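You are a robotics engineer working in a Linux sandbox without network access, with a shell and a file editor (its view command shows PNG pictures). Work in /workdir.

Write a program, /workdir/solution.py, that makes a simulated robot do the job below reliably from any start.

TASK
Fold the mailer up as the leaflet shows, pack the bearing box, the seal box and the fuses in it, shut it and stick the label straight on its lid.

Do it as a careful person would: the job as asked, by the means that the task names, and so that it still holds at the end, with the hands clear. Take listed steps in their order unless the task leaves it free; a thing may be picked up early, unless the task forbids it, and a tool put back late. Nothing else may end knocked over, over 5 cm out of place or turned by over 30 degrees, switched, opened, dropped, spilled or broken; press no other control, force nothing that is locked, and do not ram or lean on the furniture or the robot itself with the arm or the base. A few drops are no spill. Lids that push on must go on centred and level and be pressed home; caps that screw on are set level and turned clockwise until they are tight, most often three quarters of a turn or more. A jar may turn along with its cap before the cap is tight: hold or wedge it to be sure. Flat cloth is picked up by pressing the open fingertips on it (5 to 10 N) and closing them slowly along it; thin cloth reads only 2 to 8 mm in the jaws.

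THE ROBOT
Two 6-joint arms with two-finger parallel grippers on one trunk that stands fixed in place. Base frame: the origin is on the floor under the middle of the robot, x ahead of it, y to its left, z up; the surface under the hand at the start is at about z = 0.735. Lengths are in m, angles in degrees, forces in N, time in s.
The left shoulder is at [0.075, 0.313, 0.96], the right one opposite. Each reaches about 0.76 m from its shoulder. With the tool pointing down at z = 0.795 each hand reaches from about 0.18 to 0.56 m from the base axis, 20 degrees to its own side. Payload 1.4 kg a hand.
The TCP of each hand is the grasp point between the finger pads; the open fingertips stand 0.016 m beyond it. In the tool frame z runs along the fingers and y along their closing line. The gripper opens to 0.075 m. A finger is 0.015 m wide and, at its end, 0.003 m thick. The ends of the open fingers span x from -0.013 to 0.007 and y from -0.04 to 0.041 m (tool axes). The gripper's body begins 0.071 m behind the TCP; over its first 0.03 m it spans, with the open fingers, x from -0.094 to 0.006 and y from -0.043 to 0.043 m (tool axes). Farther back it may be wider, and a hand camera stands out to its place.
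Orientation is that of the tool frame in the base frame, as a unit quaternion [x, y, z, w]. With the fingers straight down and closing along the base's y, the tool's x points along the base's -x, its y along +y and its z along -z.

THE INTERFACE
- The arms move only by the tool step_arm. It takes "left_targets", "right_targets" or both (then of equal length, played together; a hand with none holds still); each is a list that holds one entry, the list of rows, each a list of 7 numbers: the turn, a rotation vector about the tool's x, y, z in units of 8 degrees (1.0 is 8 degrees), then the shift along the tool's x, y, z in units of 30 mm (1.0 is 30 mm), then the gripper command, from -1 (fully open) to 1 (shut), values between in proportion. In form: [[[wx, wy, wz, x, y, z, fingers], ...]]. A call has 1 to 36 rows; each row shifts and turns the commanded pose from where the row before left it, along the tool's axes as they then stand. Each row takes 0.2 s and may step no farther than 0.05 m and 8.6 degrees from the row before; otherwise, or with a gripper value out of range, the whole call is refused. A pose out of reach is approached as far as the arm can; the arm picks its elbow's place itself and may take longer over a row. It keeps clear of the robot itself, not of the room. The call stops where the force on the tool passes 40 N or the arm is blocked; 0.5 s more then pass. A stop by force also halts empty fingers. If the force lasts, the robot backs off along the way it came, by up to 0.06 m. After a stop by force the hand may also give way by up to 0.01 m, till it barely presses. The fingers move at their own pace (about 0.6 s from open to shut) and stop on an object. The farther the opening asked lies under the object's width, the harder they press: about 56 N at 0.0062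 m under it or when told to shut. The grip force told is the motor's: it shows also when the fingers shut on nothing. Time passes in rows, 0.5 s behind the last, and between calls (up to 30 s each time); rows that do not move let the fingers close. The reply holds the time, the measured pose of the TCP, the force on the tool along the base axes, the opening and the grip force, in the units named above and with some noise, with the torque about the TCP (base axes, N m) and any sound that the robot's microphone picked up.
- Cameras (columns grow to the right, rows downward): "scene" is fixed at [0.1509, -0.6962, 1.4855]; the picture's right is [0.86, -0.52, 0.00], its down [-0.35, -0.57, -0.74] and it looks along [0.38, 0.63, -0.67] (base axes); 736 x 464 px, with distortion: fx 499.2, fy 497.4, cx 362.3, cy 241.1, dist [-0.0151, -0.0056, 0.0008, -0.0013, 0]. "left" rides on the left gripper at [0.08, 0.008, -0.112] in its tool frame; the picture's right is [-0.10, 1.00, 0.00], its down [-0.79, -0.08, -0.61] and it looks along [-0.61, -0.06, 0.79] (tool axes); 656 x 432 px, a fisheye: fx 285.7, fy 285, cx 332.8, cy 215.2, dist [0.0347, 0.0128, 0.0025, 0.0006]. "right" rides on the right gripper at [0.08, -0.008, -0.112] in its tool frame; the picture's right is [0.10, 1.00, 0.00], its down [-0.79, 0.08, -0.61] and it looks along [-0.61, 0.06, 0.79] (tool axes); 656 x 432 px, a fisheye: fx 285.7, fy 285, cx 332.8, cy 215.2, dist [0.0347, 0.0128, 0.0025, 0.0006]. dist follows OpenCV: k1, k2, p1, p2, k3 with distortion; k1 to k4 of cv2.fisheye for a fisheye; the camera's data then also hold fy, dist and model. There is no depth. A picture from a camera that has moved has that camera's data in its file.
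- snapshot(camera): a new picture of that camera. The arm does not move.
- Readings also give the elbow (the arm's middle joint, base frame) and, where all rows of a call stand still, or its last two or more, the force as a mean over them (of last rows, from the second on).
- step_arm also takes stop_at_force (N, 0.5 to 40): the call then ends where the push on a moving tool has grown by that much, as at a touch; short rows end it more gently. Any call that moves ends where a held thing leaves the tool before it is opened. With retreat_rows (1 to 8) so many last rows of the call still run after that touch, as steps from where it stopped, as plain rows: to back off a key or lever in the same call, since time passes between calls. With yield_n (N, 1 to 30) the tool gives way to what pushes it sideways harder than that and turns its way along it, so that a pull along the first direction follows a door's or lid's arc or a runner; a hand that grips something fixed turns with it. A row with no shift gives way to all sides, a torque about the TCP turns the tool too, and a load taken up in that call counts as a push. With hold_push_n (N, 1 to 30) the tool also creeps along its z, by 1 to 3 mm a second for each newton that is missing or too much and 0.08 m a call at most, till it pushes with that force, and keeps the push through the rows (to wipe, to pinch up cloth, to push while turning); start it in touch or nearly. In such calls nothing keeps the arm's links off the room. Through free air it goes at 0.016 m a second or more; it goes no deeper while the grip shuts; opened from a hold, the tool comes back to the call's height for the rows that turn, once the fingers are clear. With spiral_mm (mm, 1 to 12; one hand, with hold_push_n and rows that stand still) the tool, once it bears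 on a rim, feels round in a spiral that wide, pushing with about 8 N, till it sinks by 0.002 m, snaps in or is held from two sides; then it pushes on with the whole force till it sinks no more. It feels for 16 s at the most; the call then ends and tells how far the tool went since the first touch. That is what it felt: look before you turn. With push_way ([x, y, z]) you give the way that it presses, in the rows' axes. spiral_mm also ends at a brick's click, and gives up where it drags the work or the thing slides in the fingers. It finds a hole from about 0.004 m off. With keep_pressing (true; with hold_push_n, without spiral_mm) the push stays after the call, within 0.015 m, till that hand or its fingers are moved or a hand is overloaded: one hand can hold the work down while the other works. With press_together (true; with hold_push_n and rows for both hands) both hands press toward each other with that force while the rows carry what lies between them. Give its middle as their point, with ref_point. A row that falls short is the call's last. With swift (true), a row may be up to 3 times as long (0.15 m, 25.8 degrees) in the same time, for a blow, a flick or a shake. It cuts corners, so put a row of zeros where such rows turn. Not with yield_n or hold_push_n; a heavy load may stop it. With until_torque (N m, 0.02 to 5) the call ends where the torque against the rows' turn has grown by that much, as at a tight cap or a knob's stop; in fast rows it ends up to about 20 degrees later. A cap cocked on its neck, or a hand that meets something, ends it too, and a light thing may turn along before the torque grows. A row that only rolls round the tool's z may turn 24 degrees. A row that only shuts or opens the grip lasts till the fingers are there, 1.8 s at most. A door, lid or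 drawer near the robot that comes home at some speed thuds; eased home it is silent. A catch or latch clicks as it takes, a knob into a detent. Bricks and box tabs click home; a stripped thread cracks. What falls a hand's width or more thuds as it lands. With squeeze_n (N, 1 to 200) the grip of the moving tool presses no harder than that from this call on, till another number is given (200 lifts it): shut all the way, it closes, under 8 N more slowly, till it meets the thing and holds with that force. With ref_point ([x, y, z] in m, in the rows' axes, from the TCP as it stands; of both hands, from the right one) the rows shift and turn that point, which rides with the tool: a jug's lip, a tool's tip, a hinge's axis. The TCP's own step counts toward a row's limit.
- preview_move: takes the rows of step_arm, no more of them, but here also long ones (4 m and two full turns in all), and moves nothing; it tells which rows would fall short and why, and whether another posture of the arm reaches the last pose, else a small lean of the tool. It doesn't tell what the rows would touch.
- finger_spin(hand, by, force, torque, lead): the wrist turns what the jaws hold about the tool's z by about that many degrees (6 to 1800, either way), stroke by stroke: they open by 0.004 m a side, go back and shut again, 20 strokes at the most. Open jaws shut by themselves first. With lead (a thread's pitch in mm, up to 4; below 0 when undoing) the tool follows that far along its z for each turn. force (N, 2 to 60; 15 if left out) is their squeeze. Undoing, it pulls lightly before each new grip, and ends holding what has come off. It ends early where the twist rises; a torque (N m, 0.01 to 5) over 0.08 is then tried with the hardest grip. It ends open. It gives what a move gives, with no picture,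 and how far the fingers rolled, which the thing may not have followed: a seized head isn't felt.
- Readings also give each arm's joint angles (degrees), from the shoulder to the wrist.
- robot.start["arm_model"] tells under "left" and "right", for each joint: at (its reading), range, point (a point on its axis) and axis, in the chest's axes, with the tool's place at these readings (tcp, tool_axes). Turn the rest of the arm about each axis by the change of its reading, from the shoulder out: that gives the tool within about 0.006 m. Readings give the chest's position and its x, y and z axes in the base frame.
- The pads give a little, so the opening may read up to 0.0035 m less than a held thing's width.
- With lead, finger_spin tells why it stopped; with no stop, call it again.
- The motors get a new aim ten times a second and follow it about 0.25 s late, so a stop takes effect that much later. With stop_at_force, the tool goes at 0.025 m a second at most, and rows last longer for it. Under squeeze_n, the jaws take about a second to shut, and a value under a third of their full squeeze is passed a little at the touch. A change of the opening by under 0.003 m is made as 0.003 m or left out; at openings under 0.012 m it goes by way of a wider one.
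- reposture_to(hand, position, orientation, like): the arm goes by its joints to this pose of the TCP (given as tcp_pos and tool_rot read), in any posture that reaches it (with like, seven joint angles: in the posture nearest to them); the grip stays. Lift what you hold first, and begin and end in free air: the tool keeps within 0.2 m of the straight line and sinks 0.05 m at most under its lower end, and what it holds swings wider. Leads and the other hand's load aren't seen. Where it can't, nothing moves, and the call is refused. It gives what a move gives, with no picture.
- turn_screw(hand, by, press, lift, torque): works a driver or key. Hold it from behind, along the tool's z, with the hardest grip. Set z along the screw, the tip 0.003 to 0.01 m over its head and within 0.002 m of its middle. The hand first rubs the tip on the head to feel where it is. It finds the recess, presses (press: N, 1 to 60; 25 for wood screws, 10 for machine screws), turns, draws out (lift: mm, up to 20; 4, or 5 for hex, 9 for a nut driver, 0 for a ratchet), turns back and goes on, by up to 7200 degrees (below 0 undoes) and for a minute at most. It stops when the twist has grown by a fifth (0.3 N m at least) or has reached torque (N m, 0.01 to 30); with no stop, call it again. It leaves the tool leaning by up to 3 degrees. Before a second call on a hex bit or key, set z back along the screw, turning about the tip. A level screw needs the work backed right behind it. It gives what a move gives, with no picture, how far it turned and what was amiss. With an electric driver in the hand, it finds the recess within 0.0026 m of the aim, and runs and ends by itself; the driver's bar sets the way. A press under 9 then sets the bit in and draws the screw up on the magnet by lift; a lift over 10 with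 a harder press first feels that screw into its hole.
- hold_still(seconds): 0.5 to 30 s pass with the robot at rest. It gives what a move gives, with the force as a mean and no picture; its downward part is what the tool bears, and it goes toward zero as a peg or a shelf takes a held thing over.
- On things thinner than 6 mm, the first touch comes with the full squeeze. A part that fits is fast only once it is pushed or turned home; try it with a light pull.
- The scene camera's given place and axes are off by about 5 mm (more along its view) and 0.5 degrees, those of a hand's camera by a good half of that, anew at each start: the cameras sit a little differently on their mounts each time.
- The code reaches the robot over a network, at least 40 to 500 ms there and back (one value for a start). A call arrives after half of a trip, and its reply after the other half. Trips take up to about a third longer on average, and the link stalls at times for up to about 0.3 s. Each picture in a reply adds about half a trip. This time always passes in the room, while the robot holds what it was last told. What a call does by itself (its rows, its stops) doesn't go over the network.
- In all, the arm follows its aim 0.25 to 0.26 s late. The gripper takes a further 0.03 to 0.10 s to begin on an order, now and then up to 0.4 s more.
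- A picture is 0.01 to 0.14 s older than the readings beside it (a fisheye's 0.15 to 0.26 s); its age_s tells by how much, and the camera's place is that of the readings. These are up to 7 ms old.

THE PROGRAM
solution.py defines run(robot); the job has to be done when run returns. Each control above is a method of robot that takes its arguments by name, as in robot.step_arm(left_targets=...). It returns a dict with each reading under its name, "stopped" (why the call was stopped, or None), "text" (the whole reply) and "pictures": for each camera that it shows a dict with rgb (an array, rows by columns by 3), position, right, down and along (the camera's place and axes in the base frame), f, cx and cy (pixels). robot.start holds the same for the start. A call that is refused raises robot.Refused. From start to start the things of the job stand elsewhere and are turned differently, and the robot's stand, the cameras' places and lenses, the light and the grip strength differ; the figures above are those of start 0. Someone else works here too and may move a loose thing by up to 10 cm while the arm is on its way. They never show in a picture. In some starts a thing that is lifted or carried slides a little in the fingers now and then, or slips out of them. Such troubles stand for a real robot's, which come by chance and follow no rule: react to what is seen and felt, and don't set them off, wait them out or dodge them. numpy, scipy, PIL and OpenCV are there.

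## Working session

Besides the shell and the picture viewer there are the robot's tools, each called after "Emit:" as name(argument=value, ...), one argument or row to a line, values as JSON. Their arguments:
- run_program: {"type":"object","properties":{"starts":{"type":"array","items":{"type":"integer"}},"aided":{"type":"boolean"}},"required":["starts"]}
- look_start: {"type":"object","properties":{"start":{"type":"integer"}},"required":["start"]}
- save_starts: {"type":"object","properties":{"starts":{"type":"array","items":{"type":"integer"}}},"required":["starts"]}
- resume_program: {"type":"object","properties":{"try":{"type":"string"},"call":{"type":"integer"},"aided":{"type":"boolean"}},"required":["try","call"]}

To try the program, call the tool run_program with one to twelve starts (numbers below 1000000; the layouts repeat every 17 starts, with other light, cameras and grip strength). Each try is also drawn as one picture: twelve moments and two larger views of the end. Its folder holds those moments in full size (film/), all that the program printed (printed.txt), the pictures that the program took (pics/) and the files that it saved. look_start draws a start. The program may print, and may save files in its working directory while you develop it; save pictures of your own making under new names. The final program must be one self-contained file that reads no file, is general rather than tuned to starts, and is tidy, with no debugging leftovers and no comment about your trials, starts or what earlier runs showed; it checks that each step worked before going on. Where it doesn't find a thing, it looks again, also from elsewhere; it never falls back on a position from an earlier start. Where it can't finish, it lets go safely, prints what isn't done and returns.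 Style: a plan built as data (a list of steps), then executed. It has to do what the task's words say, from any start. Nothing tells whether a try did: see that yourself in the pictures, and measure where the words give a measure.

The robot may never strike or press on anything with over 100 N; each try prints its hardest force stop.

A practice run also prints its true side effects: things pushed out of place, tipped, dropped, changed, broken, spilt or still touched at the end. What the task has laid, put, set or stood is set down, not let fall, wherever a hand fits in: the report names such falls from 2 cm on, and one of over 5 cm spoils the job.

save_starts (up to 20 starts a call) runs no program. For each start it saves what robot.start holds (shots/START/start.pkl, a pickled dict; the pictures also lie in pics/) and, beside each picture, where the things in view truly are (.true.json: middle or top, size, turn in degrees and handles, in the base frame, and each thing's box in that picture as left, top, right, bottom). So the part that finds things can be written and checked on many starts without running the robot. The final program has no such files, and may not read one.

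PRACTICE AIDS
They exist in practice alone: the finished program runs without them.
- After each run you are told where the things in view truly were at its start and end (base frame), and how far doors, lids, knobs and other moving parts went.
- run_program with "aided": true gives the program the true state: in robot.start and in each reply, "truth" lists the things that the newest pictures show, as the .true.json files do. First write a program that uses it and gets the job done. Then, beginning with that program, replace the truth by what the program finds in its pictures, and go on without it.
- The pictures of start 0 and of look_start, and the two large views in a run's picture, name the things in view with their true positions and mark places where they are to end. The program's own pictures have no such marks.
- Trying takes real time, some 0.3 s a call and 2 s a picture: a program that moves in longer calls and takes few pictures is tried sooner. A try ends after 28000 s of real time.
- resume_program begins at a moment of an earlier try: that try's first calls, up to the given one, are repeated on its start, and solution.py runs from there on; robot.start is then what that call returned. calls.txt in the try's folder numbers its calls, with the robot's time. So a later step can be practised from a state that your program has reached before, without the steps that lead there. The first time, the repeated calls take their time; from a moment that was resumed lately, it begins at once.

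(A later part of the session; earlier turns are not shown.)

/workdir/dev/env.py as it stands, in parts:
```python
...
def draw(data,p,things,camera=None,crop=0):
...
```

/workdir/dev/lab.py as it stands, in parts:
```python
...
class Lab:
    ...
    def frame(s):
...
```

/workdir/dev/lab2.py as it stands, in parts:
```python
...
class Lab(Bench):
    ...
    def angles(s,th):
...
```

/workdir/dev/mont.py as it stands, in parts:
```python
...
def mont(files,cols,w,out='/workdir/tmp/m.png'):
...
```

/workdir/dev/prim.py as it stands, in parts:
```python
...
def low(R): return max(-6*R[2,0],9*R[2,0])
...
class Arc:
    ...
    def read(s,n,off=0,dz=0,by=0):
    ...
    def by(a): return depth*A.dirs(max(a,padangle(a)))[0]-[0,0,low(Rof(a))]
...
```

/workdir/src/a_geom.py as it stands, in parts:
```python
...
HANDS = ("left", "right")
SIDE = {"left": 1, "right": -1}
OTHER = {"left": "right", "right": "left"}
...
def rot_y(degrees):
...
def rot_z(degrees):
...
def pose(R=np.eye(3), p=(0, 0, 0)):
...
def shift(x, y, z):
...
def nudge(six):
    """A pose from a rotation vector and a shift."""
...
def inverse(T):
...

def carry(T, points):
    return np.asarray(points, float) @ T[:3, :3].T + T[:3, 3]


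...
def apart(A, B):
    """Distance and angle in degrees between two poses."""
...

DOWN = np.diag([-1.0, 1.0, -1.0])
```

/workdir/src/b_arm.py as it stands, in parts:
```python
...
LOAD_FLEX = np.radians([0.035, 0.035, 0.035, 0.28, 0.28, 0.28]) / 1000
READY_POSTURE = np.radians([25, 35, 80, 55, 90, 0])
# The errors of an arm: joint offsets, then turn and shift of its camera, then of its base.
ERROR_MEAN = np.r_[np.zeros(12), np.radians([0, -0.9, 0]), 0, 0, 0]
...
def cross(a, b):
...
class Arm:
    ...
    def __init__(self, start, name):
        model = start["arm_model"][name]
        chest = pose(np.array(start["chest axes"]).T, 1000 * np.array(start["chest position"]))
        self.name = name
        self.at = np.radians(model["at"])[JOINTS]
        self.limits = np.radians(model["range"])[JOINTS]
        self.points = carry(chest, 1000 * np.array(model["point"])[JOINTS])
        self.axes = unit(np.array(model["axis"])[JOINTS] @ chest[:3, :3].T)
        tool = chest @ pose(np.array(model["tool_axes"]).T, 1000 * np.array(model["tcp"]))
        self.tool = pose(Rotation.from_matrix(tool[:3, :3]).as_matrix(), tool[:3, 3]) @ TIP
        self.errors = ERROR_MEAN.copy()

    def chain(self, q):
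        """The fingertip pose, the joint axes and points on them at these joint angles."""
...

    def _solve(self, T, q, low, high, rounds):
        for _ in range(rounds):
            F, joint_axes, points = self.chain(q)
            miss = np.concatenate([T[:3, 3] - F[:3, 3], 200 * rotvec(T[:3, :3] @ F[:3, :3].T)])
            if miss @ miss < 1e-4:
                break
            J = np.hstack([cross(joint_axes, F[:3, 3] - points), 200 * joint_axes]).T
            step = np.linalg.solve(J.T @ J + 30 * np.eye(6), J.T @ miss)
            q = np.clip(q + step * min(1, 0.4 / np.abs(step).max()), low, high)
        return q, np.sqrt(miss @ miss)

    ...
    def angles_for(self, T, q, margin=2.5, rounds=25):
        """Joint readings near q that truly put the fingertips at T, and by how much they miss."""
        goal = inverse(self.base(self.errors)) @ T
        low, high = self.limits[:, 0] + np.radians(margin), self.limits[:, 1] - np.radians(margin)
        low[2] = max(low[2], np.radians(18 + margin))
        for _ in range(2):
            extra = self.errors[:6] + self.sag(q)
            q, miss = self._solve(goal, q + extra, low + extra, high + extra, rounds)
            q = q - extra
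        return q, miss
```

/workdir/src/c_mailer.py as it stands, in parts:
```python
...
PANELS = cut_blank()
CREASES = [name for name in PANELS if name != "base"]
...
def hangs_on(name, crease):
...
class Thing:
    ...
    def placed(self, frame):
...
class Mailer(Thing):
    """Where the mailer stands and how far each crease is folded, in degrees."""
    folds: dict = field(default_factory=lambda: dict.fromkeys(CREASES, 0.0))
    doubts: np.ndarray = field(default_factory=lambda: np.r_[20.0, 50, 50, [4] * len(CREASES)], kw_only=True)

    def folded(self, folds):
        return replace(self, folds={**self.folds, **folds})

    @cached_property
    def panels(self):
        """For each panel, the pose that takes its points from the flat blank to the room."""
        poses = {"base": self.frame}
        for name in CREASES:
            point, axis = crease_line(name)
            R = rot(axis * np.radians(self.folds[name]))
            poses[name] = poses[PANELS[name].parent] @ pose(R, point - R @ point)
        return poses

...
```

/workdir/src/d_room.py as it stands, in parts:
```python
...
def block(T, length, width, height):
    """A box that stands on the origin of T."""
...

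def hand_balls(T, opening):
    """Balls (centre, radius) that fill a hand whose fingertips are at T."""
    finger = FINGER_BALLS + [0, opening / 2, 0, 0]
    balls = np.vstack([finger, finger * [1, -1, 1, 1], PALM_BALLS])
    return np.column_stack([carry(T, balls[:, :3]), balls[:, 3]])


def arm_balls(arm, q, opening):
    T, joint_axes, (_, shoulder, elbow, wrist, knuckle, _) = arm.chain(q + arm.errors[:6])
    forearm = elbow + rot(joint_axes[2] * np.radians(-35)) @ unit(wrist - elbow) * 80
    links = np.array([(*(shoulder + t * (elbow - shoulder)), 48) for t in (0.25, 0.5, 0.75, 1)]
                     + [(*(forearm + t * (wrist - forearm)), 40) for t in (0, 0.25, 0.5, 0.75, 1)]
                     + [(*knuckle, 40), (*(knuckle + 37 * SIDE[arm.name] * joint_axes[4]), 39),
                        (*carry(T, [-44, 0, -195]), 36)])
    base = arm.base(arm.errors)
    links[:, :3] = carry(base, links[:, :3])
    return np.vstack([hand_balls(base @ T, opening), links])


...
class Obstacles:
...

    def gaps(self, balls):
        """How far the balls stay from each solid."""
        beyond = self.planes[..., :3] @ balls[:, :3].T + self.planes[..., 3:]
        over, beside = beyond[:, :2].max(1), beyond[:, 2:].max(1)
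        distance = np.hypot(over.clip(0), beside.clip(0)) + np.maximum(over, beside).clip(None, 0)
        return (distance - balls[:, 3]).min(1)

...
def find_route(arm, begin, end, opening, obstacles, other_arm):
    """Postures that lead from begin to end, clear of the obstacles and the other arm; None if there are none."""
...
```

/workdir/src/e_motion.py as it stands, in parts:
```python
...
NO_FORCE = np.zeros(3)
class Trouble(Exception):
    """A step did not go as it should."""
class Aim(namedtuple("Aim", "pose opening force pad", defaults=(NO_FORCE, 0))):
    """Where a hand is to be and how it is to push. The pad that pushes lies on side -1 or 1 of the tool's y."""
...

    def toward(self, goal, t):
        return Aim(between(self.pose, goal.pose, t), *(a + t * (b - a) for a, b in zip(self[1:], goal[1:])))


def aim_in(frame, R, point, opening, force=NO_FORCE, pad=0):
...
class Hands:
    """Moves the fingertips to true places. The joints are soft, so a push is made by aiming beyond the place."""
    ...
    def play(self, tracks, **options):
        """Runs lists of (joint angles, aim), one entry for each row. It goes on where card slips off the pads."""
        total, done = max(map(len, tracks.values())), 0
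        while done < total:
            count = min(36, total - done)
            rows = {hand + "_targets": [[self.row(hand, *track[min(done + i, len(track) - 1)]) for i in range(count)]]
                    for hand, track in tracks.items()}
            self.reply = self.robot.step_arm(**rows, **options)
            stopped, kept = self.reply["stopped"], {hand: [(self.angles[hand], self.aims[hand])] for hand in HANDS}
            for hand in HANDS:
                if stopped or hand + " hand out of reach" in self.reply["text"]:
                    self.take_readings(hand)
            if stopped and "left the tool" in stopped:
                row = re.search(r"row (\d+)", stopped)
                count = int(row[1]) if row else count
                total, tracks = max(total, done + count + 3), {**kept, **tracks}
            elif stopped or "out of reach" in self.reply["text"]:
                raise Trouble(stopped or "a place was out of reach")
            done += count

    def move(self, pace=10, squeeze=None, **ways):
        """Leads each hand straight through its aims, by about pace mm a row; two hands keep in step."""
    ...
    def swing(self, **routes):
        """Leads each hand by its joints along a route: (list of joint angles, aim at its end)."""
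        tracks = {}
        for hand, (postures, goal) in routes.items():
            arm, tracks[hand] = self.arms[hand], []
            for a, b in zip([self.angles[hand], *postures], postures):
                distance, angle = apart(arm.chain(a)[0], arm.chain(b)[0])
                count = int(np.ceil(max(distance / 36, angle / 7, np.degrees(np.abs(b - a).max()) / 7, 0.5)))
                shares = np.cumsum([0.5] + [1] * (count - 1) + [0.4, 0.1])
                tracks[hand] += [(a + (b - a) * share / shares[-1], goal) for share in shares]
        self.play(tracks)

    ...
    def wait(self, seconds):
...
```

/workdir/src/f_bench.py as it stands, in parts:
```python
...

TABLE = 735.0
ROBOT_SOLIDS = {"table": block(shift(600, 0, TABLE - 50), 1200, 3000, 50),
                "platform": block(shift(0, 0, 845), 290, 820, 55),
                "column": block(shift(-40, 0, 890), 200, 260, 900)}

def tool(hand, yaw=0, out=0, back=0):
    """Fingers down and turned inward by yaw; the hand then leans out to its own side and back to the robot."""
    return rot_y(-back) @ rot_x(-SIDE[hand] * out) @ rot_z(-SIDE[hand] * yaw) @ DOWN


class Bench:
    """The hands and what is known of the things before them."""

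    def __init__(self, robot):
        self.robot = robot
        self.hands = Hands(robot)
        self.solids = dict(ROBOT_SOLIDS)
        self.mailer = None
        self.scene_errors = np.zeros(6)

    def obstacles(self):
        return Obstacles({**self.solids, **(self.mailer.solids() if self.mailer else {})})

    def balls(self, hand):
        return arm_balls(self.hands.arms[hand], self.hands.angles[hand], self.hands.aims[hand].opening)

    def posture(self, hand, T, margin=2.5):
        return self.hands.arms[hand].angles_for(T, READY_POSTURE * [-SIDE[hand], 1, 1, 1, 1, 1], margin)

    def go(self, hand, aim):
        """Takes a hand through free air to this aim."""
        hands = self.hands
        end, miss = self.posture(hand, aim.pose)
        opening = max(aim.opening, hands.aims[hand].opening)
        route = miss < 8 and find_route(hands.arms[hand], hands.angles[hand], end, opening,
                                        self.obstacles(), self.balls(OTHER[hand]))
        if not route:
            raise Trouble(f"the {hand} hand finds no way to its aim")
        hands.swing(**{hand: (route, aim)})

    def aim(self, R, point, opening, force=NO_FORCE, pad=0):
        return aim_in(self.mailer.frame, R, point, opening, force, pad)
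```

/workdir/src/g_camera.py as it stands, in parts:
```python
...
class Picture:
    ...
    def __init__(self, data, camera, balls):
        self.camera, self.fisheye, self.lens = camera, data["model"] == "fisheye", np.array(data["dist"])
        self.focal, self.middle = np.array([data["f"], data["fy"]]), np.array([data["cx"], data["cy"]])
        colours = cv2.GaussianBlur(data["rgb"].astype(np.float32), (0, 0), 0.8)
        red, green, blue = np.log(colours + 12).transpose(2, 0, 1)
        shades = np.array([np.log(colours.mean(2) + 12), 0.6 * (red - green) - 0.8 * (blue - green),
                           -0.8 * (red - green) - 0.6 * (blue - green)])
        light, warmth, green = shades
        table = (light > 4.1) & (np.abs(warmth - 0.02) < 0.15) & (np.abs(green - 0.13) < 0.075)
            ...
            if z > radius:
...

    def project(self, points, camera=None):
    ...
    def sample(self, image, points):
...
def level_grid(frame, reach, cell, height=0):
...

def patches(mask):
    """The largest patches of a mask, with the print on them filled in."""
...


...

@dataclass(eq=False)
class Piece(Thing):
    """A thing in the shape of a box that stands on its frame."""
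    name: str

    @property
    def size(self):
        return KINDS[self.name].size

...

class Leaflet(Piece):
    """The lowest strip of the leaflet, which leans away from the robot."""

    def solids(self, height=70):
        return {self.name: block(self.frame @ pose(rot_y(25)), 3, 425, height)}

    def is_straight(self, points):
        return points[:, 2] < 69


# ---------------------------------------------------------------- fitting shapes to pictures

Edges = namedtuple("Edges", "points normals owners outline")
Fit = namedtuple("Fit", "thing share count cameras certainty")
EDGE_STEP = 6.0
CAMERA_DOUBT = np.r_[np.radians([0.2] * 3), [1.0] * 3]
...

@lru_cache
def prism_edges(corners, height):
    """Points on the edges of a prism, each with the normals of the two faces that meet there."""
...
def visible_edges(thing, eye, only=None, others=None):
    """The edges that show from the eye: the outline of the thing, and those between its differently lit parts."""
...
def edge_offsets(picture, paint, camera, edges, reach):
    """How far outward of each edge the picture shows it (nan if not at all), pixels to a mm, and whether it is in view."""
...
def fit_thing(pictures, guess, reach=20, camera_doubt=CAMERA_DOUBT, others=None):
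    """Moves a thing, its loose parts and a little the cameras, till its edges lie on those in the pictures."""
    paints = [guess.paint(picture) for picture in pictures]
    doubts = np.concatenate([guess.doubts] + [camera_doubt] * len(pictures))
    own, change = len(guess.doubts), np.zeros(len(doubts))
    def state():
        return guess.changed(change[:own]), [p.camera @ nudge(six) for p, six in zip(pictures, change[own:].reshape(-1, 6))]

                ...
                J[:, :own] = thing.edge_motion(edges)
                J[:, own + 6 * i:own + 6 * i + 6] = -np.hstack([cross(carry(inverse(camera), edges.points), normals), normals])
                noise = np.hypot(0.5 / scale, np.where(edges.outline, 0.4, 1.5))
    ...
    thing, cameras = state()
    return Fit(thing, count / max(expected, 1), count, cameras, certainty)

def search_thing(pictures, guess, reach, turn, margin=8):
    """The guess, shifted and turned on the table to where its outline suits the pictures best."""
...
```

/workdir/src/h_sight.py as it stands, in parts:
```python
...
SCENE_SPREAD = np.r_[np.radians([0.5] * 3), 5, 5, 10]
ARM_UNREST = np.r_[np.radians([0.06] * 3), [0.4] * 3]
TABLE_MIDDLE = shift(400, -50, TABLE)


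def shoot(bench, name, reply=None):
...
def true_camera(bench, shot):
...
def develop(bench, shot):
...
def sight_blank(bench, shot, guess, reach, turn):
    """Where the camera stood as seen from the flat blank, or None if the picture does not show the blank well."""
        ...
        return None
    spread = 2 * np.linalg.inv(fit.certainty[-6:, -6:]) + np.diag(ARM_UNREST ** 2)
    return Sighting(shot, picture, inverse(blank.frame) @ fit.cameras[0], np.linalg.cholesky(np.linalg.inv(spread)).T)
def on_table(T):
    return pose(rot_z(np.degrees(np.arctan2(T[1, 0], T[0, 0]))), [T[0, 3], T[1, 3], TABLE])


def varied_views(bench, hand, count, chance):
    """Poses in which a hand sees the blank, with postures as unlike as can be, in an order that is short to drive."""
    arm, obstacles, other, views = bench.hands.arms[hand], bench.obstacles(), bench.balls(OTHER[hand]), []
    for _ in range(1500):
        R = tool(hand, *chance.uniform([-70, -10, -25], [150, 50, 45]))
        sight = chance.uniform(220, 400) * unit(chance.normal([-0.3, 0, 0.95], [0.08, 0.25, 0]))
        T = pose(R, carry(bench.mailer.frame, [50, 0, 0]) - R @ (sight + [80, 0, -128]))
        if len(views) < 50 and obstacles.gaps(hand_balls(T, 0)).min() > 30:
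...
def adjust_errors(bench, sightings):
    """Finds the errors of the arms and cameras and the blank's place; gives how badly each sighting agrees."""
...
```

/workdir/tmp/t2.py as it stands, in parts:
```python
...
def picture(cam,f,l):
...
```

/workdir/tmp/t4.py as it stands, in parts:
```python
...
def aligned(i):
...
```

View /workdir/tmp/m.png

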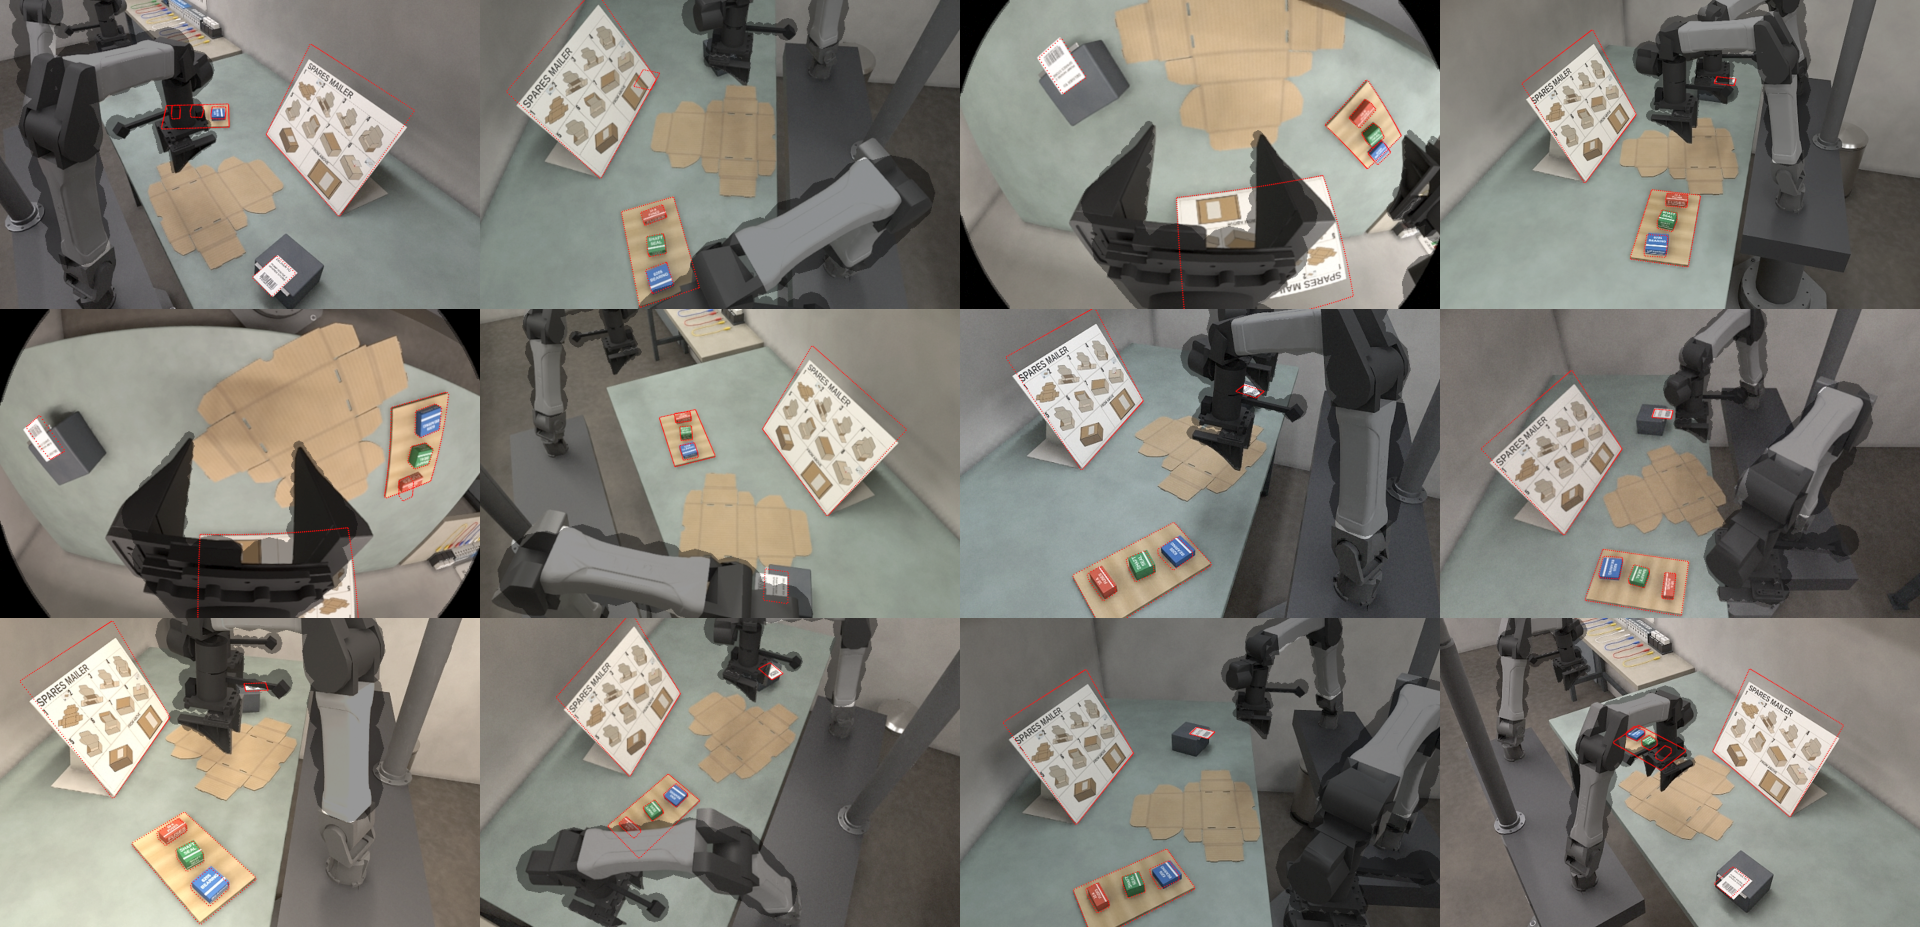

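```bash
cd /workdir; python3 - <<'E'
s=open('/workdir/src/g_camera.py').read()
i=s.index('def patches'); j=s.index('@dataclass(eq=False)\nclass Piece')
s=s[:i]+'''def patches(picture, core):
    """The largest patches round a core of pixels, out to where their colour is half gone, with any print filled in."""
    def mean_colour(mask):
        total = cv2.blur(np.dstack([picture.colours, np.ones_like(mask)]) * mask[..., None], (13, 13))
        return total[..., :3] / (total[..., 3:] + 1e-6)

    near = cv2.dilate(np.float32(core), np.ones((7, 7)))
    inside, outside = mean_colour(np.float32(core)), mean_colour(1 - near)
    mask = core | (near * ((picture.colours - (inside + outside) / 2) * (inside - outside)).sum(2) > 0)
    mask = cv2.morphologyEx(np.uint8(mask), cv2.MORPH_CLOSE, np.ones((9, 9)))
    paint = np.zeros(mask.shape, np.float32)
    for rim in sorted(cv2.findContours(mask, cv2.RETR_EXTERNAL, cv2.CHAIN_APPROX_SIMPLE)[0], key=cv2.contourArea)[-8:]:
        cv2.fillPoly(paint, [cv2.convexHull(rim)], 1)
    return cv2.GaussianBlur(paint, (0, 0), 0.8)


def brown(picture):
    return picture.warmth / 0.3 - 2 * (np.abs(picture.green + 0.04) - 0.15).clip(0)


def white(picture):
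    paint = np.minimum(-picture.green / 0.07, 2 * np.exp(picture.light) - 1).clip(0, 1)
    return cv2.morphologyEx(np.minimum(paint, 1.2 - brown(picture)), cv2.MORPH_CLOSE, np.ones((5, 5)))


def slate(picture):
    return np.minimum(2 - 2 * np.exp(picture.light), 0.5 - picture.warmth / 0.1).clip(0, 1)


Kind = namedtuple("Kind", "size paint")
KINDS = {"bearing box": Kind((55, 55, 19), lambda picture: patches(picture, picture.warmth < -0.28)),
         "seal box": Kind((44, 44, 28), lambda picture: patches(picture, picture.green > 0.28)),
         "fuses": Kind((62, 30, 22), lambda picture: patches(picture, picture.green < -0.33)),
         "board": Kind((150, 260, 9), brown),
         "feeder": Kind((119, 119, 75), slate),
         "label": Kind((80, 60, 0.2), white),
         "leaflet": Kind((3, 425, 310), white)}


'''+s[j:]
s=s.replace('''        colours = cv2.GaussianBlur(data["rgb"].astype(np.float32), (0, 0), 0.8)
''','''        self.colours = colours = cv2.GaussianBlur(data["rgb"].astype(np.float32), (0, 0), 0.8)
''')
i=s.index('class Leaflet'); j=s.index('# ---------------------------------------------------------------- fitting')
s=s[:i]+'''class Leaflet(Piece):
    """It leans away from the robot, and only its foot stands out against the table."""

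    def solids(self):
        return {self.name: block(self.frame @ pose(rot_y(25)), *self.size)}

    def is_straight(self, points):
        return points[:, 2] < 70


'''+s[j:]
open('/workdir/src/g_camera.py','w').write(s)
E
cat > tmp/t5.py <<'E'
__name__='x'; exec(open('/workdir/tmp/t4.py').read()); import time
ims=[]
for i in range(17):
    b,th,P=aligned(i); o=''; found={}; t0=time.time()
    for name,z,c,reach,turn,margin in (('board',0,(480,300),330,90,10),('bearing box',9,'board',130,45,7),('fuses',9,'board',130,90,7),('feeder',0,(440,-430),220,45,12),('label',75,'feeder',60,90,6)):
        F=shift(*(found[c].frame[:2,3] if c in found else c),TABLE+z); g=(Leaflet if name=='leaflet' else Piece)(F,name)
        r=fit_thing(P,search_thing(P,g,reach,turn,margin),margin); found[name]=r.thing; t=th.get({'board':'spares board','feeder':'label feeder'}.get(name,name)); T=r.thing.frame; yaw=np.degrees(np.arctan2(T[1,0],T[0,0]))
        if name!='board': o+=f' |{name[:2]} {r.count:.0f}/{r.share:.2f} '+('%.0f,%.0f,%.0f'%(*(T[:2,3]-1000*np.array(t['centre'][:2])),(yaw-t['yaw']+45)%90-45) if t else '')
    print(i,o)
    if i in (0,3,12,14):
        p=P[1]; c=tuple(p.project(T[:3,3])); ims+=[draw(p.data,p,[found['feeder'],found['label']],crop=1.1),cv2.getRectSubPix(np.uint8(np.dstack([slate(p),white(p),white(p)]).clip(0,1)*255),(140,90),c)]
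mont(ims,4,400)
E
python3 tmp/t5.py
```

```text
0  |be 76/0.93 1,-2,2 |fu 36/0.82 0,2,4 |fe 120/0.58  |la 44/0.48 -2,-1,0
1  |be 86/0.99 5,1,-0 |fu 92/0.91 2,-0,-1 |fe 67/0.51  |la 30/0.65 -3,4,0
2  |be 84/1.00 1,1,1 |fu 63/0.88 -0,1,-1 |fe 76/0.46  |la 22/0.48 -3,-1,-0
3  |be 126/1.00 -2,1,-0 |fu 103/0.95 -1,1,-1 |fe 80/0.69  |la 47/0.98 -2,11,1
4  |be 83/0.99 0,2,0 |fu 21/0.47 24,-6,-2 |fe 99/0.74  |la 46/1.00 -6,11,0
5  |be 124/0.98 -1,-0,1 |fu 68/0.94 3,7,4 |fe 91/0.49 -0,-4,1 |la 44/0.68 7,-3,-1
6  |be 115/0.99 2,2,-0 |fu 68/0.87 2,1,0 |fe 126/0.59  |la 94/0.93 -5,8,0
7  |be 100/0.93 1,-2,0 |fu 93/0.98 2,0,-0 |fe 109/0.36  |la 78/0.57 -1,2,-0
8  |be 108/1.00 -2,2,1 |fu 90/0.94 -1,1,-0 |fe 121/0.53  |la 91/0.97 -0,10,1
9  |be 126/1.00 1,1,-0 |fu 67/0.91 3,-1,-3 |fe 55/0.41  |la 43/0.61 -3,2,-1
10  |be 83/0.99 2,4,-0 |fu 50/0.69 4,3,9 |fe 106/0.45  |la 68/0.64 -3,-1,-1
11  |be 87/0.98 -2,1,1 |fu 72/1.00 -1,2,0 |fe 115/0.55  |la 67/0.73 -0,8,0
12  |be 126/1.00 1,1,-0 |fu 103/1.00 1,1,-0 |fe 90/0.62  |la 46/1.00 -5,12,-1
13  |be 66/1.00 -5,1,0 |fu 73/0.89 -4,2,1 |fe 142/0.46  |la 110/0.81 1,8,1
14  |be 113/1.00 1,1,1 |fu 93/0.95 -1,1,2 |fe 119/0.56  |la 46/0.50 -1,-5,0
15  |be 42/1.00 5,1,-1 |fu 26/0.67 4,-3,32 |fe 84/0.40  |la 54/0.59 -3,1,-0
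16  |be 126/1.00 3,2,-0 |fu 108/1.00 2,0,-1 |fe 119/0.64  |la 41/0.63 -2,2,-1
```

View /workdir/tmp/m.png

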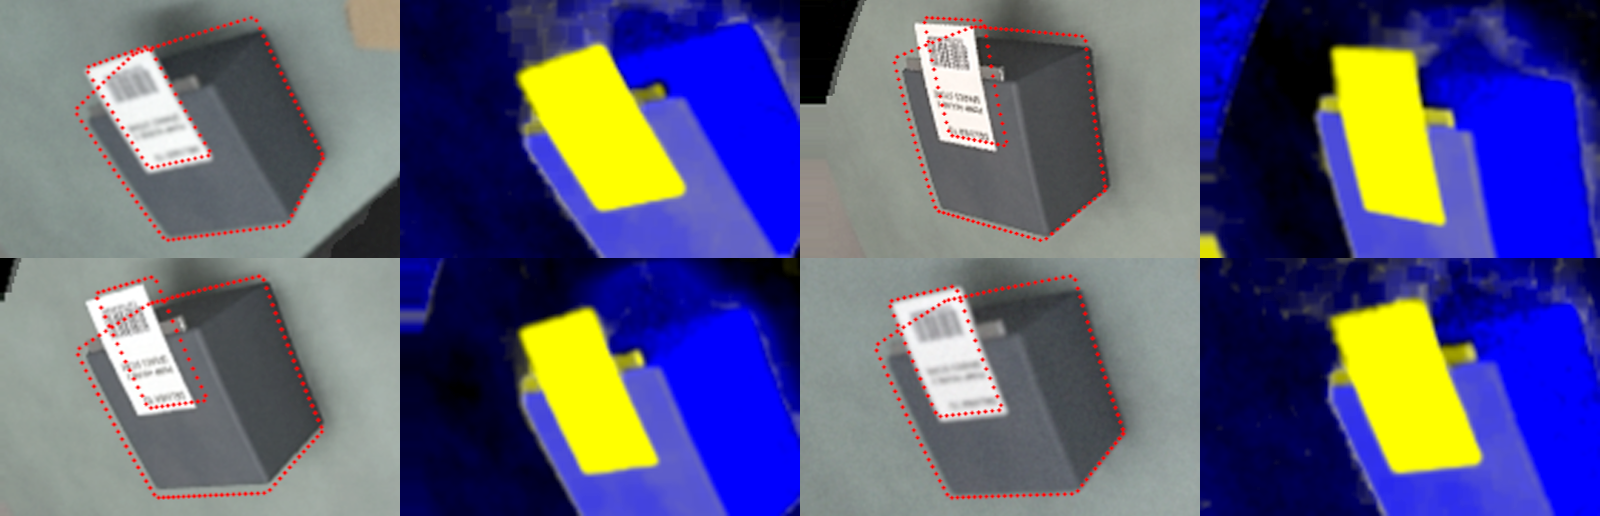

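```bash
cd /workdir; python3 - <<'E'
s=open('/workdir/src/g_camera.py').read()
s=s.replace("[camera_doubt] * len(pictures))","[np.append(camera_doubt, guess.bloom)] * len(pictures))")
s=s.replace("[p.camera @ nudge(six) for p, six in zip(pictures, change[own:].reshape(-1, 6))]","[p.camera @ nudge(by[:6]) for p, by in zip(pictures, change[own:].reshape(-1, 7))]")
s=s.replace("""J[:, own + 6 * i:own + 6 * i + 6] = -np.hstack([cross(carry(inverse(camera), edges.points), normals), normals])""","""J[:, own + 7 * i:own + 7 * i + 7] = np.column_stack(
                    [cross(normals, carry(inverse(camera), edges.points)), -normals, edges.outline / scale])""")
s=s.replace("(119, 119, 75)","(112, 112, 75)")
s=s.replace('''    name: str

''','''    name: str
    bloom = 0.6

''')
open('/workdir/src/g_camera.py','w').write(s)
s=open('/workdir/src/c_mailer.py').read()
s=s.replace('''[4] * len(CREASES)], kw_only=True)
''','''[4] * len(CREASES)], kw_only=True)
    bloom = 0.15
''')
open('/workdir/src/c_mailer.py','w').write(s)
s=open('/workdir/src/h_sight.py').read()
s=s.replace("2 * np.linalg.inv(fit.certainty[-6:, -6:])","2 * np.linalg.inv(fit.certainty[-7:, -7:])[:6, :6]")
open('/workdir/src/h_sight.py','w').write(s)
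E
python3 tmp/t5.py | cut -c1-130
```

```text
0  |be 76/0.93 2,-1,1 |fu 32/0.70 0,2,-1 |fe 107/0.55  |la 87/0.95 -2,1,0
1  |be 87/1.00 5,1,-0 |fu 100/0.99 3,0,-1 |fe 82/0.67  |la 46/1.00 -3,1,-0
2  |be 84/1.00 3,3,1 |fu 65/0.90 1,2,-0 |fe 78/0.50  |la 44/0.96 -1,1,-1
3  |be 126/1.00 -2,2,0 |fu 108/1.00 -0,1,0 |fe 76/0.71  |la 48/1.00 -0,3,0
4  |be 83/0.99 1,1,-0 |fu 22/0.48 23,-6,-1 |fe 93/0.75  |la 46/1.00 -2,2,-0
5  |be 124/0.98 -0,0,0 |fu 72/1.00 1,3,1 |fe 84/0.49 3,-2,2 |la 47/0.80 5,-3,-0
6  |be 115/0.99 2,3,-0 |fu 70/0.89 3,2,0 |fe 115/0.59  |la 95/0.93 -2,2,-0
7  |be 101/0.94 2,-2,0 |fu 95/1.00 2,1,0 |fe 135/0.47  |la 117/0.88 -3,3,-1
8  |be 108/1.00 -2,3,1 |fu 94/0.96 -1,2,1 |fe 134/0.62  |la 93/0.99 1,3,0
9  |be 126/1.00 2,1,-0 |fu 67/0.92 3,-1,-3 |fe 52/0.41  |la 63/0.91 -4,1,-1
10  |be 83/0.99 2,3,-1 |fu 53/0.74 4,3,7 |fe 142/0.64  |la 84/0.80 -5,-0,-0
11  |be 87/0.98 -2,1,1 |fu 72/1.00 -1,2,0 |fe 104/0.54  |la 86/0.93 1,2,-0
12  |be 126/1.00 1,2,-0 |fu 103/1.00 2,1,-0 |fe 85/0.63  |la 46/1.00 -2,3,-1
13  |be 64/0.98 -5,2,1 |fu 76/0.92 -3,3,1 |fe 147/0.51  |la 130/0.95 2,1,1
14  |be 113/1.00 1,1,1 |fu 97/0.99 -1,2,1 |fe 108/0.53  |la 88/0.96 -1,-0,0
15  |be 42/1.00 5,2,-1 |fu 37/1.00 5,-2,-0 |fe 74/0.39  |la 87/0.95 -2,1,-0
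16  |be 126/1.00 3,1,-1 |fu 108/1.00 3,0,-0 |fe 105/0.60  |la 61/0.95 -3,2,-1
```

```bash
cd /workdir; python3 - <<'E'
def sub(f,a,b):
    s=open(f).read(); assert a in s,(f,a); open(f,'w').write(s.replace(a,b))
sub('src/b_arm.py',"        self.errors = ERROR_MEAN.copy()\n","        self.errors = ERROR_MEAN.copy()\n        self.load = np.zeros((0, 4))\n")
sub('src/b_arm.py',"        self.points = carry(","        self.limits[2, 0] = max(self.limits[2, 0], STRAIGHT_ELBOW)\n        self.points = carry(")
sub('src/b_arm.py',"        low[2] = max(low[2], np.radians(18 + margin))\n","")
sub('src/b_arm.py',"READY_POSTURE =","STRAIGHT_ELBOW = np.radians(18)\nREADY_POSTURE =")
sub('src/b_arm.py',"    def _solve(","""    def leeway(self, q):
        \"\"\"Degrees left to the nearest joint stop.\"\"\"
        return np.degrees(np.minimum(q - self.limits[:, 0], self.limits[:, 1] - q).min())

    def _solve(""")
sub('src/d_room.py',"    return np.vstack([hand_balls(base @ T, opening), links])","    return np.vstack([hand_balls(base @ T, opening, arm.load), links])")
sub('src/d_room.py',"def hand_balls(T, opening):","def hand_balls(T, opening, *load):")
sub('src/d_room.py',"PALM_BALLS])\n","PALM_BALLS, *load])\n")
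sub('src/d_room.py','''    def gaps(self, balls):
        """How far the balls stay from each solid."""
''','''    def gaps(self, balls, axis=1):
        """How far the balls stay from each solid, or with axis 0 each ball from the solids."""
''')
sub('src/d_room.py',"(distance - balls[:, 3]).min(1)","(distance - balls[:, 3]).min(axis)")
sub('src/e_motion.py','''    def toward(self''','''    def drawn_back(self, by):
        return self._replace(pose=self.pose @ shift(0, 0, -by))

    def opened(self, opening):
        return self._replace(opening=opening)

    def pushing(self, force):
        return self._replace(force=np.array(force, float))

    def toward(self''')
sub('src/e_motion.py','''            count = min(36, total - done)
''','''            count, before = min(36, total - done), [dict(d) for d in (self.command, self.angles, self.aims)]
''')
sub('src/e_motion.py','''            self.reply = self.robot.step_arm(**rows, **options)
''','''            try:
                self.reply = self.robot.step_arm(**rows, **options)
            except self.robot.Refused as refusal:
                self.command, self.angles, self.aims = before
                raise Trouble(str(refusal)) from None
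''')
sub('src/a_geom.py',"DOWN = np.diag","UP = np.array([0, 0, 1.0])\nDOWN = np.diag")
sub('src/a_geom.py',"def carry(T",'''def heading(T):
    return np.degrees(np.arctan2(T[1, 0], T[0, 0]))


def carry(T''')
sub('src/h_sight.py',"rot_z(np.degrees(np.arctan2(T[1, 0], T[0, 0])))","rot_z(heading(T))")
sub('src/c_mailer.py','''    @cached_property
    def panels''','''    def doubting(self, creases, degrees):
        return replace(self, doubts=np.r_[self.doubts[:3], np.where(np.isin(CREASES, list(creases)), degrees, self.doubts[3:])])

    @cached_property
    def panels''')
s=open('src/f_bench.py').read()
s=s[:s.index('class Bench')]+'''class Bench:
    """The hands and what is known of the things before them."""

    def __init__(self, robot):
        self.robot = robot
        self.hands = Hands(robot)
        self.scene_errors = np.zeros(6)
        self.chance = np.random.default_rng(0)
        self.mailer = Mailer(TABLE_MIDDLE)
        self.pieces = {}
        self.unseen = dict(UNSEEN_SOLIDS)
        self.table_edge = None
        self.pictures = []

    def solids(self, *but):
        solids = {**ROBOT_SOLIDS, **self.unseen}
        for thing in (self.mailer, *self.pieces.values()):
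            solids.update(thing.solids())
        return {name: solid for name, solid in solids.items() if name not in but}

    def balls(self, hand):
        return arm_balls(self.hands.arms[hand], self.hands.angles[hand], self.hands.aims[hand].opening)

    def posture(self, hand, T, margin=2.5):
        return self.hands.arms[hand].angles_for(T, READY_POSTURE * [-SIDE[hand], 1, 1, 1, 1, 1], margin)

    def go(self, hand, aim):
        """Takes a hand through free air to this aim."""
        hands = self.hands
        if max(*apart(aim.pose, hands.aims[hand].pose), abs(aim.opening - hands.aims[hand].opening)) < 0.5:
            return
        end, miss = self.posture(hand, aim.pose)
        opening = max(aim.opening, hands.aims[hand].opening)
        route = miss < 8 and find_route(hands.arms[hand], hands.angles[hand], end, opening,
                                        Obstacles(self.solids()), self.balls(OTHER[hand]))
        if not route:
            raise Trouble(f"the {hand} hand finds no way to its aim")
        hands.swing(**{hand: (route, aim)})

    def lead(self, hand, *aims, pace=5, squeeze=None):
        self.hands.move(pace, squeeze, **{hand: list(aims)})

    def aim(self, R, point, opening=0, force=NO_FORCE, pad=0):
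        return aim_in(self.mailer.frame, R, point, opening, force, pad)


'''
s=s.replace('''

def tool(''','''# Where things may be till they are found.
UNSEEN_SOLIDS = {"low things": block(shift(600, 0, TABLE), 1200, 3000, 85),
                 "tall things": block(shift(760, 0, TABLE), 400, 3000, 400)}


def tool(''',1).replace("TABLE = 735.0\n","TABLE = 735.0\nTABLE_MIDDLE = shift(400, -50, TABLE)\n")
open('src/f_bench.py','w').write(s)
sub('src/h_sight.py',"TABLE_MIDDLE = shift(400, -50, TABLE)\n","")
sub('src/h_sight.py','''def varied_views(bench, hand, count, chance):
    """Poses in which a hand sees the blank,''','''def varied_views(bench, hand, target, count):
    """Poses in which a hand sees the target,''')
sub('src/h_sight.py',"bench.obstacles()","Obstacles(bench.solids())")
sub('src/h_sight.py',"chance.uniform","bench.chance.uniform")
sub('src/h_sight.py',"chance.normal","bench.chance.normal")
sub('src/h_sight.py',"carry(bench.mailer.frame, [50, 0, 0]) - R @ (sight + [80, 0, -128])","target - R @ (sight + CAMERA_PLACE)")
sub('src/h_sight.py',"ARM_UNREST =","CAMERA_PLACE = np.array([80, 0, -128])\nARM_UNREST =")
E
cat >> src/h_sight.py <<'E'
def calibrate(bench):
    """Finds the flat blank and uses it as the target by which the errors of both arms are measured."""
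    sightings = []

    def sight(name):
        reach, turn = (110, 20) if sightings else (400, 180)
        sighting = sight_blank(bench, shoot(bench, name), bench.mailer, reach, turn)
        if sighting and not sightings:
            bench.mailer = Mailer(on_table(sighting.picture.camera @ inverse(sighting.place)))
        if sighting:
            sightings.append(sighting)

    rests = {hand: Aim(pose(tool(hand, out=15, back=5), carry(TABLE_MIDDLE, [-60, SIDE[hand] * 330, 230])), 0) for hand in HANDS}
    for hand in HANDS:
        bench.go(hand, rests[hand])
    for name in ("scene", *HANDS):
        sight(name)
    for hand in HANDS:
        for view in varied_views(bench, hand, carry(bench.mailer.frame, [50, 0, 0]), 8):
            bench.go(hand, Aim(view, 0))
            bench.hands.wait(0.5)
            sight(hand)
        bench.go(hand, rests[hand])
    while all(sum(s.shot.name == hand for s in sightings) >= 7 for hand in HANDS):
        misses = adjust_errors(bench, sightings)
        if misses.max() < 6:
            for sighting in sightings:
                sighting.picture.camera = true_camera(bench, sighting.shot)
            bench.pictures = [sighting.picture for sighting in sightings]
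            return
        del sightings[misses.argmax()]
    raise Trouble("the pictures do not agree on where the blank lies")


def take_pictures(bench, *names):
    bench.pictures = [develop(bench, shoot(bench, name)) for name in names]
    return bench.pictures


def pictures_from_elsewhere(bench, hands, target):
    pictures = []
    for hand in hands:
        for view in varied_views(bench, hand, target + [0, SIDE[hand] * 100 * (len(hands) - 1), 0], 4 // len(hands)):
            bench.go(hand, Aim(view, 0))
            bench.hands.wait(0.5)
            pictures += take_pictures(bench, hand)
        stand_by(bench, hand)
    return pictures + take_pictures(bench, "scene")


def nearer_hand(bench, thing):
    return "left" if thing.frame[1, 3] > bench.mailer.frame[1, 3] else "right"


def spot_piece(pictures, guess, reach, turn, others=None):
    margin = np.clip(min(guess.size[1], 120) / 10, 6, 12)
    return fit_thing(pictures, search_thing(pictures, guess, reach, turn, margin), margin, others=others)


def find_piece(bench, guess, reach, turn, least=0.7):
    """Looks for a piece in the newest pictures and, failing that, from other places."""
    pictures = bench.pictures
    for hands in (None, HANDS, ["left"], ["right"]):
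        if hands:
            aside = [0, sum(SIDE[hand] for hand in hands) * reach / 2, 0]
            pictures = pictures_from_elsewhere(bench, hands, guess.frame[:3, 3] + aside)
        fit = spot_piece(pictures, guess, reach, turn)
        if fit.share > least and fit.count > 35:
            bench.pieces[guess.name] = fit.thing
            return fit.thing
    raise Trouble(f"the {guess.name} is not to be found")


def find_label(bench):
    """The label's frame points from its free end to the feeder."""
    feeder = find_piece(bench, Piece(TABLE_MIDDLE, "feeder"), 560, 45, least=0.3)
    label = find_piece(bench, Piece(feeder.frame @ shift(0, 0, feeder.size[2]), "label"), 60, 90)
    if carry(inverse(label.frame), feeder.frame[:3, 3])[0] < 0:
        bench.pieces["label"] = label.placed(label.frame @ pose(rot_z(180)))


def find_table_edge(pictures):
    grid = level_grid(TABLE_MIDDLE, 70, 5)[:70]
    seen = sum(picture.sample(picture.clear * (brown(picture) < 0.6), grid) for picture in pictures).sum(1)
    green = sum(picture.sample(picture.clear * (picture.green > -0.04) * (picture.light > -0.6) * (brown(picture) < 0.3), grid)
                for picture in pictures).sum(1)
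    return grid[np.cumsum(green / (seen + 1) - 0.5).argmin(), 0, 0] + 3


def survey(bench):
    """Finds all the other things on the table."""
    pictures = bench.pictures
    items = [find_piece(bench, Piece(TABLE_MIDDLE @ shift(0, 0, 9), name), 560, 90) for name in ITEMS]
    find_piece(bench, Piece(on_table(items[1].frame), "board"), 130, 90, least=0.5)
    find_label(bench)
    find_piece(bench, Leaflet(TABLE_MIDDLE @ shift(320, 0, 0), "leaflet"), 260, 35, least=0.5)
    bench.table_edge, bench.unseen = find_table_edge(pictures), {}


def best_fold(pictures, mailer, crease):
    """The angle of a crease at which the edges of its panel show best."""
    paints = [mailer.paint(picture) for picture in pictures]

    def support(angle):
        total = -0.02 * abs(angle - mailer.folds[crease])
        for picture, paint in zip(pictures, paints):
            edges = visible_edges(mailer.folded({crease: angle}), picture.camera[:3, 3],
                                  [name for name in PANELS if hangs_on(name, crease)])
            if len(edges.points):
                offsets, _, in_view = edge_offsets(picture, paint, picture.camera, edges, 3.5)
                total += in_view @ (np.isfinite(offsets) - np.where(edges.outline, 0.5, 0.4))
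        return total

    return max(np.arange(-20.0, 125, 4), key=support)


def see_mailer(pictures, mailer, creases):
    mailer = fit_thing(pictures, mailer).thing
    for crease in creases:
        mailer = mailer.folded({crease: best_fold(pictures, mailer, crease)})
    return fit_thing(pictures, mailer, 12)


def stand_by(bench, hand):
    """Takes a hand to its side of the mailer, from where it sees the whole of it."""
    x, y = bench.mailer.frame[:2, 3]
    aim = Aim(pose(tool(hand, out=22, back=10), [np.clip(x - 25, 330, 380), y + SIDE[hand] * 265, TABLE + 175]), 0)
    if apart(aim.pose, bench.hands.aims[hand].pose) > (20, 0):
        bench.go(hand, aim)


def inspect(bench, creases=()):
    """Stands back and finds the mailer and its folds; those named may be anywhere."""
    for hand in sorted(HANDS, key=lambda hand: -bench.hands.aims[hand].pose[2, 3]):
        stand_by(bench, hand)
    pictures = take_pictures(bench, "scene", *HANDS)
    for attempt in range(3):
        fits = [see_mailer(pictures, bench.mailer, creases)]
        if fits[0].share < 0.8:
            fits.append(see_mailer(pictures, search_thing(pictures, bench.mailer, 160, 45), creases))
        fit = max(fits, key=lambda fit: fit.share)
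        if fit.share < 0.75:
            loose = [name for name, doubt in zip(CREASES, fit.thing.doubts[3:]) if doubt > 1]
            fit = max(fit, see_mailer(pictures, fit.thing, loose), key=lambda fit: fit.share)
        if fit.share > 0.7 - 0.1 * attempt and fit.count > 100:
            bench.mailer = fit.thing
            return
        pictures = pictures_from_elsewhere(bench, HANDS, bench.mailer.frame[:3, 3])
    raise Trouble("the mailer cannot be made out")


def arrive(bench, hand, aim):
    """Takes a hand close to the mailer and makes sure from there that the mailer is still in its place."""
    bench.go(hand, aim)
    mailer = bench.mailer
    fit = fit_thing(take_pictures(bench, hand), replace(mailer, doubts=np.r_[1, 3, 3, mailer.doubts[3:] / 2]), 8)
    if fit.count < 0.55 * (fit.count / max(fit.share, 1e-3) - 20):
        raise Trouble("the mailer has moved")
    bench.mailer = replace(fit.thing, doubts=mailer.doubts)


E
python3 - <<'E'
def sub(f,a,b):
    s=open(f).read(); assert a in s,(f,a); open(f,'w').write(s.replace(a,b))
f='/workdir/src/g_camera.py'
sub(f,'Fit = namedtuple("Fit", "thing share count cameras certainty")\n','')
sub(f,'''@lru_cache
def prism''','''class Fit(namedtuple("Fit", "thing count expected cameras certainty")):
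    """A thing as found, with the count of points of its outline that showed and of those that should have."""

    @property
    def share(self):
        return self.count / max(self.expected, 1)


@lru_cache
def prism''')
sub(f,"Fit(thing, count / max(expected, 1), count, cameras, certainty)","Fit(thing, count, expected, cameras, certainty)")
sub(f,'''Kind((3, 425, 310), white)}
''','''Kind((3, 425, 310), white)}
ITEMS = ("bearing box", "seal box", "fuses")
''')
sub('/workdir/src/h_sight.py',"if fit.count < 0.55 * (fit.count / max(fit.share, 1e-3) - 20):","if fit.count < 0.55 * (fit.expected - 20):")
sub('/workdir/src/h_sight.py',"if apart(aim.pose, bench.hands.aims[hand].pose) > (20, 0):","if max(apart(aim.pose, bench.hands.aims[hand].pose)) > 20:")
sub('/workdir/src/e_motion.py',"[0.4, 0.1])","[0.4, 0.1, 0])")
E
grep -h "sweep\|waited" runs/02[5-9]_start0/printed.txt runs/03[0-3]_start0/printed.txt | cut -c1-330 | head -8; cat runs/034_start0/printed.txt | cut -c1-220 | head -20
```

```text
[23] sweep |35:77 r52 R3 T0.4 (8) |60:68 r58 R1 T-0.1 (8) |90:96 r61 R1 T0.4 (8) |120:123 r60 R-1 T-0.6 (8) |140:144 r62 R0 T0.3 (8) |155:157 r62 R0 T0.9 (8) |155:157 r62 R0 T0.9 (8) fw=8
[25] waited r[-7 -46 26] d[4 -1 -1] F[-0.1 0.3 -1.1] w41.4 l[8 39 2] d[-4 -1 -2] F[-0.1 0.7 -23.3] fw=8
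[19] sweep |35:36 r59 R3 T3.4 (34) |60:56 r59 R-2 T5.1 (54) |90:98 r60 R-4 T3.0 (98) |120:121 r61 R1 T3.6 (119) |140:139 r62 R1 T4.6 (136) |155:146 r62 R3 T9.4 (143) |155:148 r63 R2 T12.8 (145) fw=145 lfe=-24 rfe=-24 M[0 0 1] 1 t0
[21] waited r[-11 -37 34] d[1 8 7] F[4.5 -0.4 -11.7] l[7 40 1] d[-5 0 -3] F[-1.9 1.2 -22.5] fw=147 lfe=-28 rfe=-28 M[0 0 1] 1 t0
[8] sweep |110:127 r76 R1 T0.7 (86) |125:129 r63 R-0 T-0.2 (86) |135:138 r63 R1 T0.9 (86) |135:138 r63 R1 T1.1 (86) fw=86 lfe=-12 rfe=-12
[9] waited r[-15 -42 42] d[7 3 1] F[0.2 0.2 -1.3] fw=86 lfe=-12 rfe=-12
[17] sweep |110:127 r76 R2 T1.6 (86) |125:132 r66 R-1 T-0.6 (86) |135:138 r63 R0 T0.3 (86) |135:138 r63 R0 T0.0 (86) fw=86 lfe=-12 rfe=-12
[20] waited r[-15 -43 42] d[7 2 1] F[-0. -0.2 -0.3] fw=86 lfe=-12 rfe=-12
[8] pinch right back ear |-3 d2.5 z1.4 w57.2 N11 g3 |-3 d-3.2 z1.8 w51.5 N15 g9 |38 d-3.5 z2.7 w48.2 N11 g8 |38 d-3.0 z3.0 w47.9 N11 g8 fw=75 rbe=41 rfe=-12
[14] round 158 r41 R0.4 T1.8 r[85 -53 20] d[2 4 0] F[-0.1 0.3 -1.9] fw=75 lfe=-12 rbe=157
[17] snap fw=75 lfe=-12 rbe=84
[21] gripped r[85 -90 22] d[0 0 -2] F[0.1 -0. 1.3] w2.2 fw=75 lfe=-12 rbe=90
[22] raised r[49 -90 36] d[-4 -1 -1] F[-1.8 -0.1 -2.9] w2.2 bw=57 fw=75 lfe=-12 rbe=89 M[-4 1 1] -2 t0
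[26] round 156 r38 R-0.4 T3.9 l[59 57 39] d[4 0 6] F[2. -2. -3.2] bw=57 lbe=165 rbe=91 M[-7 -3 1] 0 t0
[30] snap bw=28 lbe=87 lfe=-12 rbe=84 M[-6  0  1] 0 t0
[35] ear l[-44 54 36] d[1 -9 4] F[0.1 0.6 -2.6] w2.2 fw=88 lbe=87 lfe=157 rbe=84 rfe=-12
[38] snap fw=86 lbe=87 lfe=81 rbe=84 rfe=-12
   >> stopped in row 14 (right hand): the held thing left the tool; the commanded pose is now the measured one
TROUBLE stopped in row 14 (right hand): the held thing left the tool; the commanded pose is now the measured one
[42] stop l[3 112 8] d[0 0 0] F[0.1 -0. 0.3] r[-48 -116 32] d[0 0 0] F[-0. 0.5 -0.8] w7.6 fw=89 lbe=87 lfe=81 rfe=20
[45] snap fw=89 lbe=87 lfe=81 rbe=83 rfe=29 M[-9  0  2] 3 t0
```

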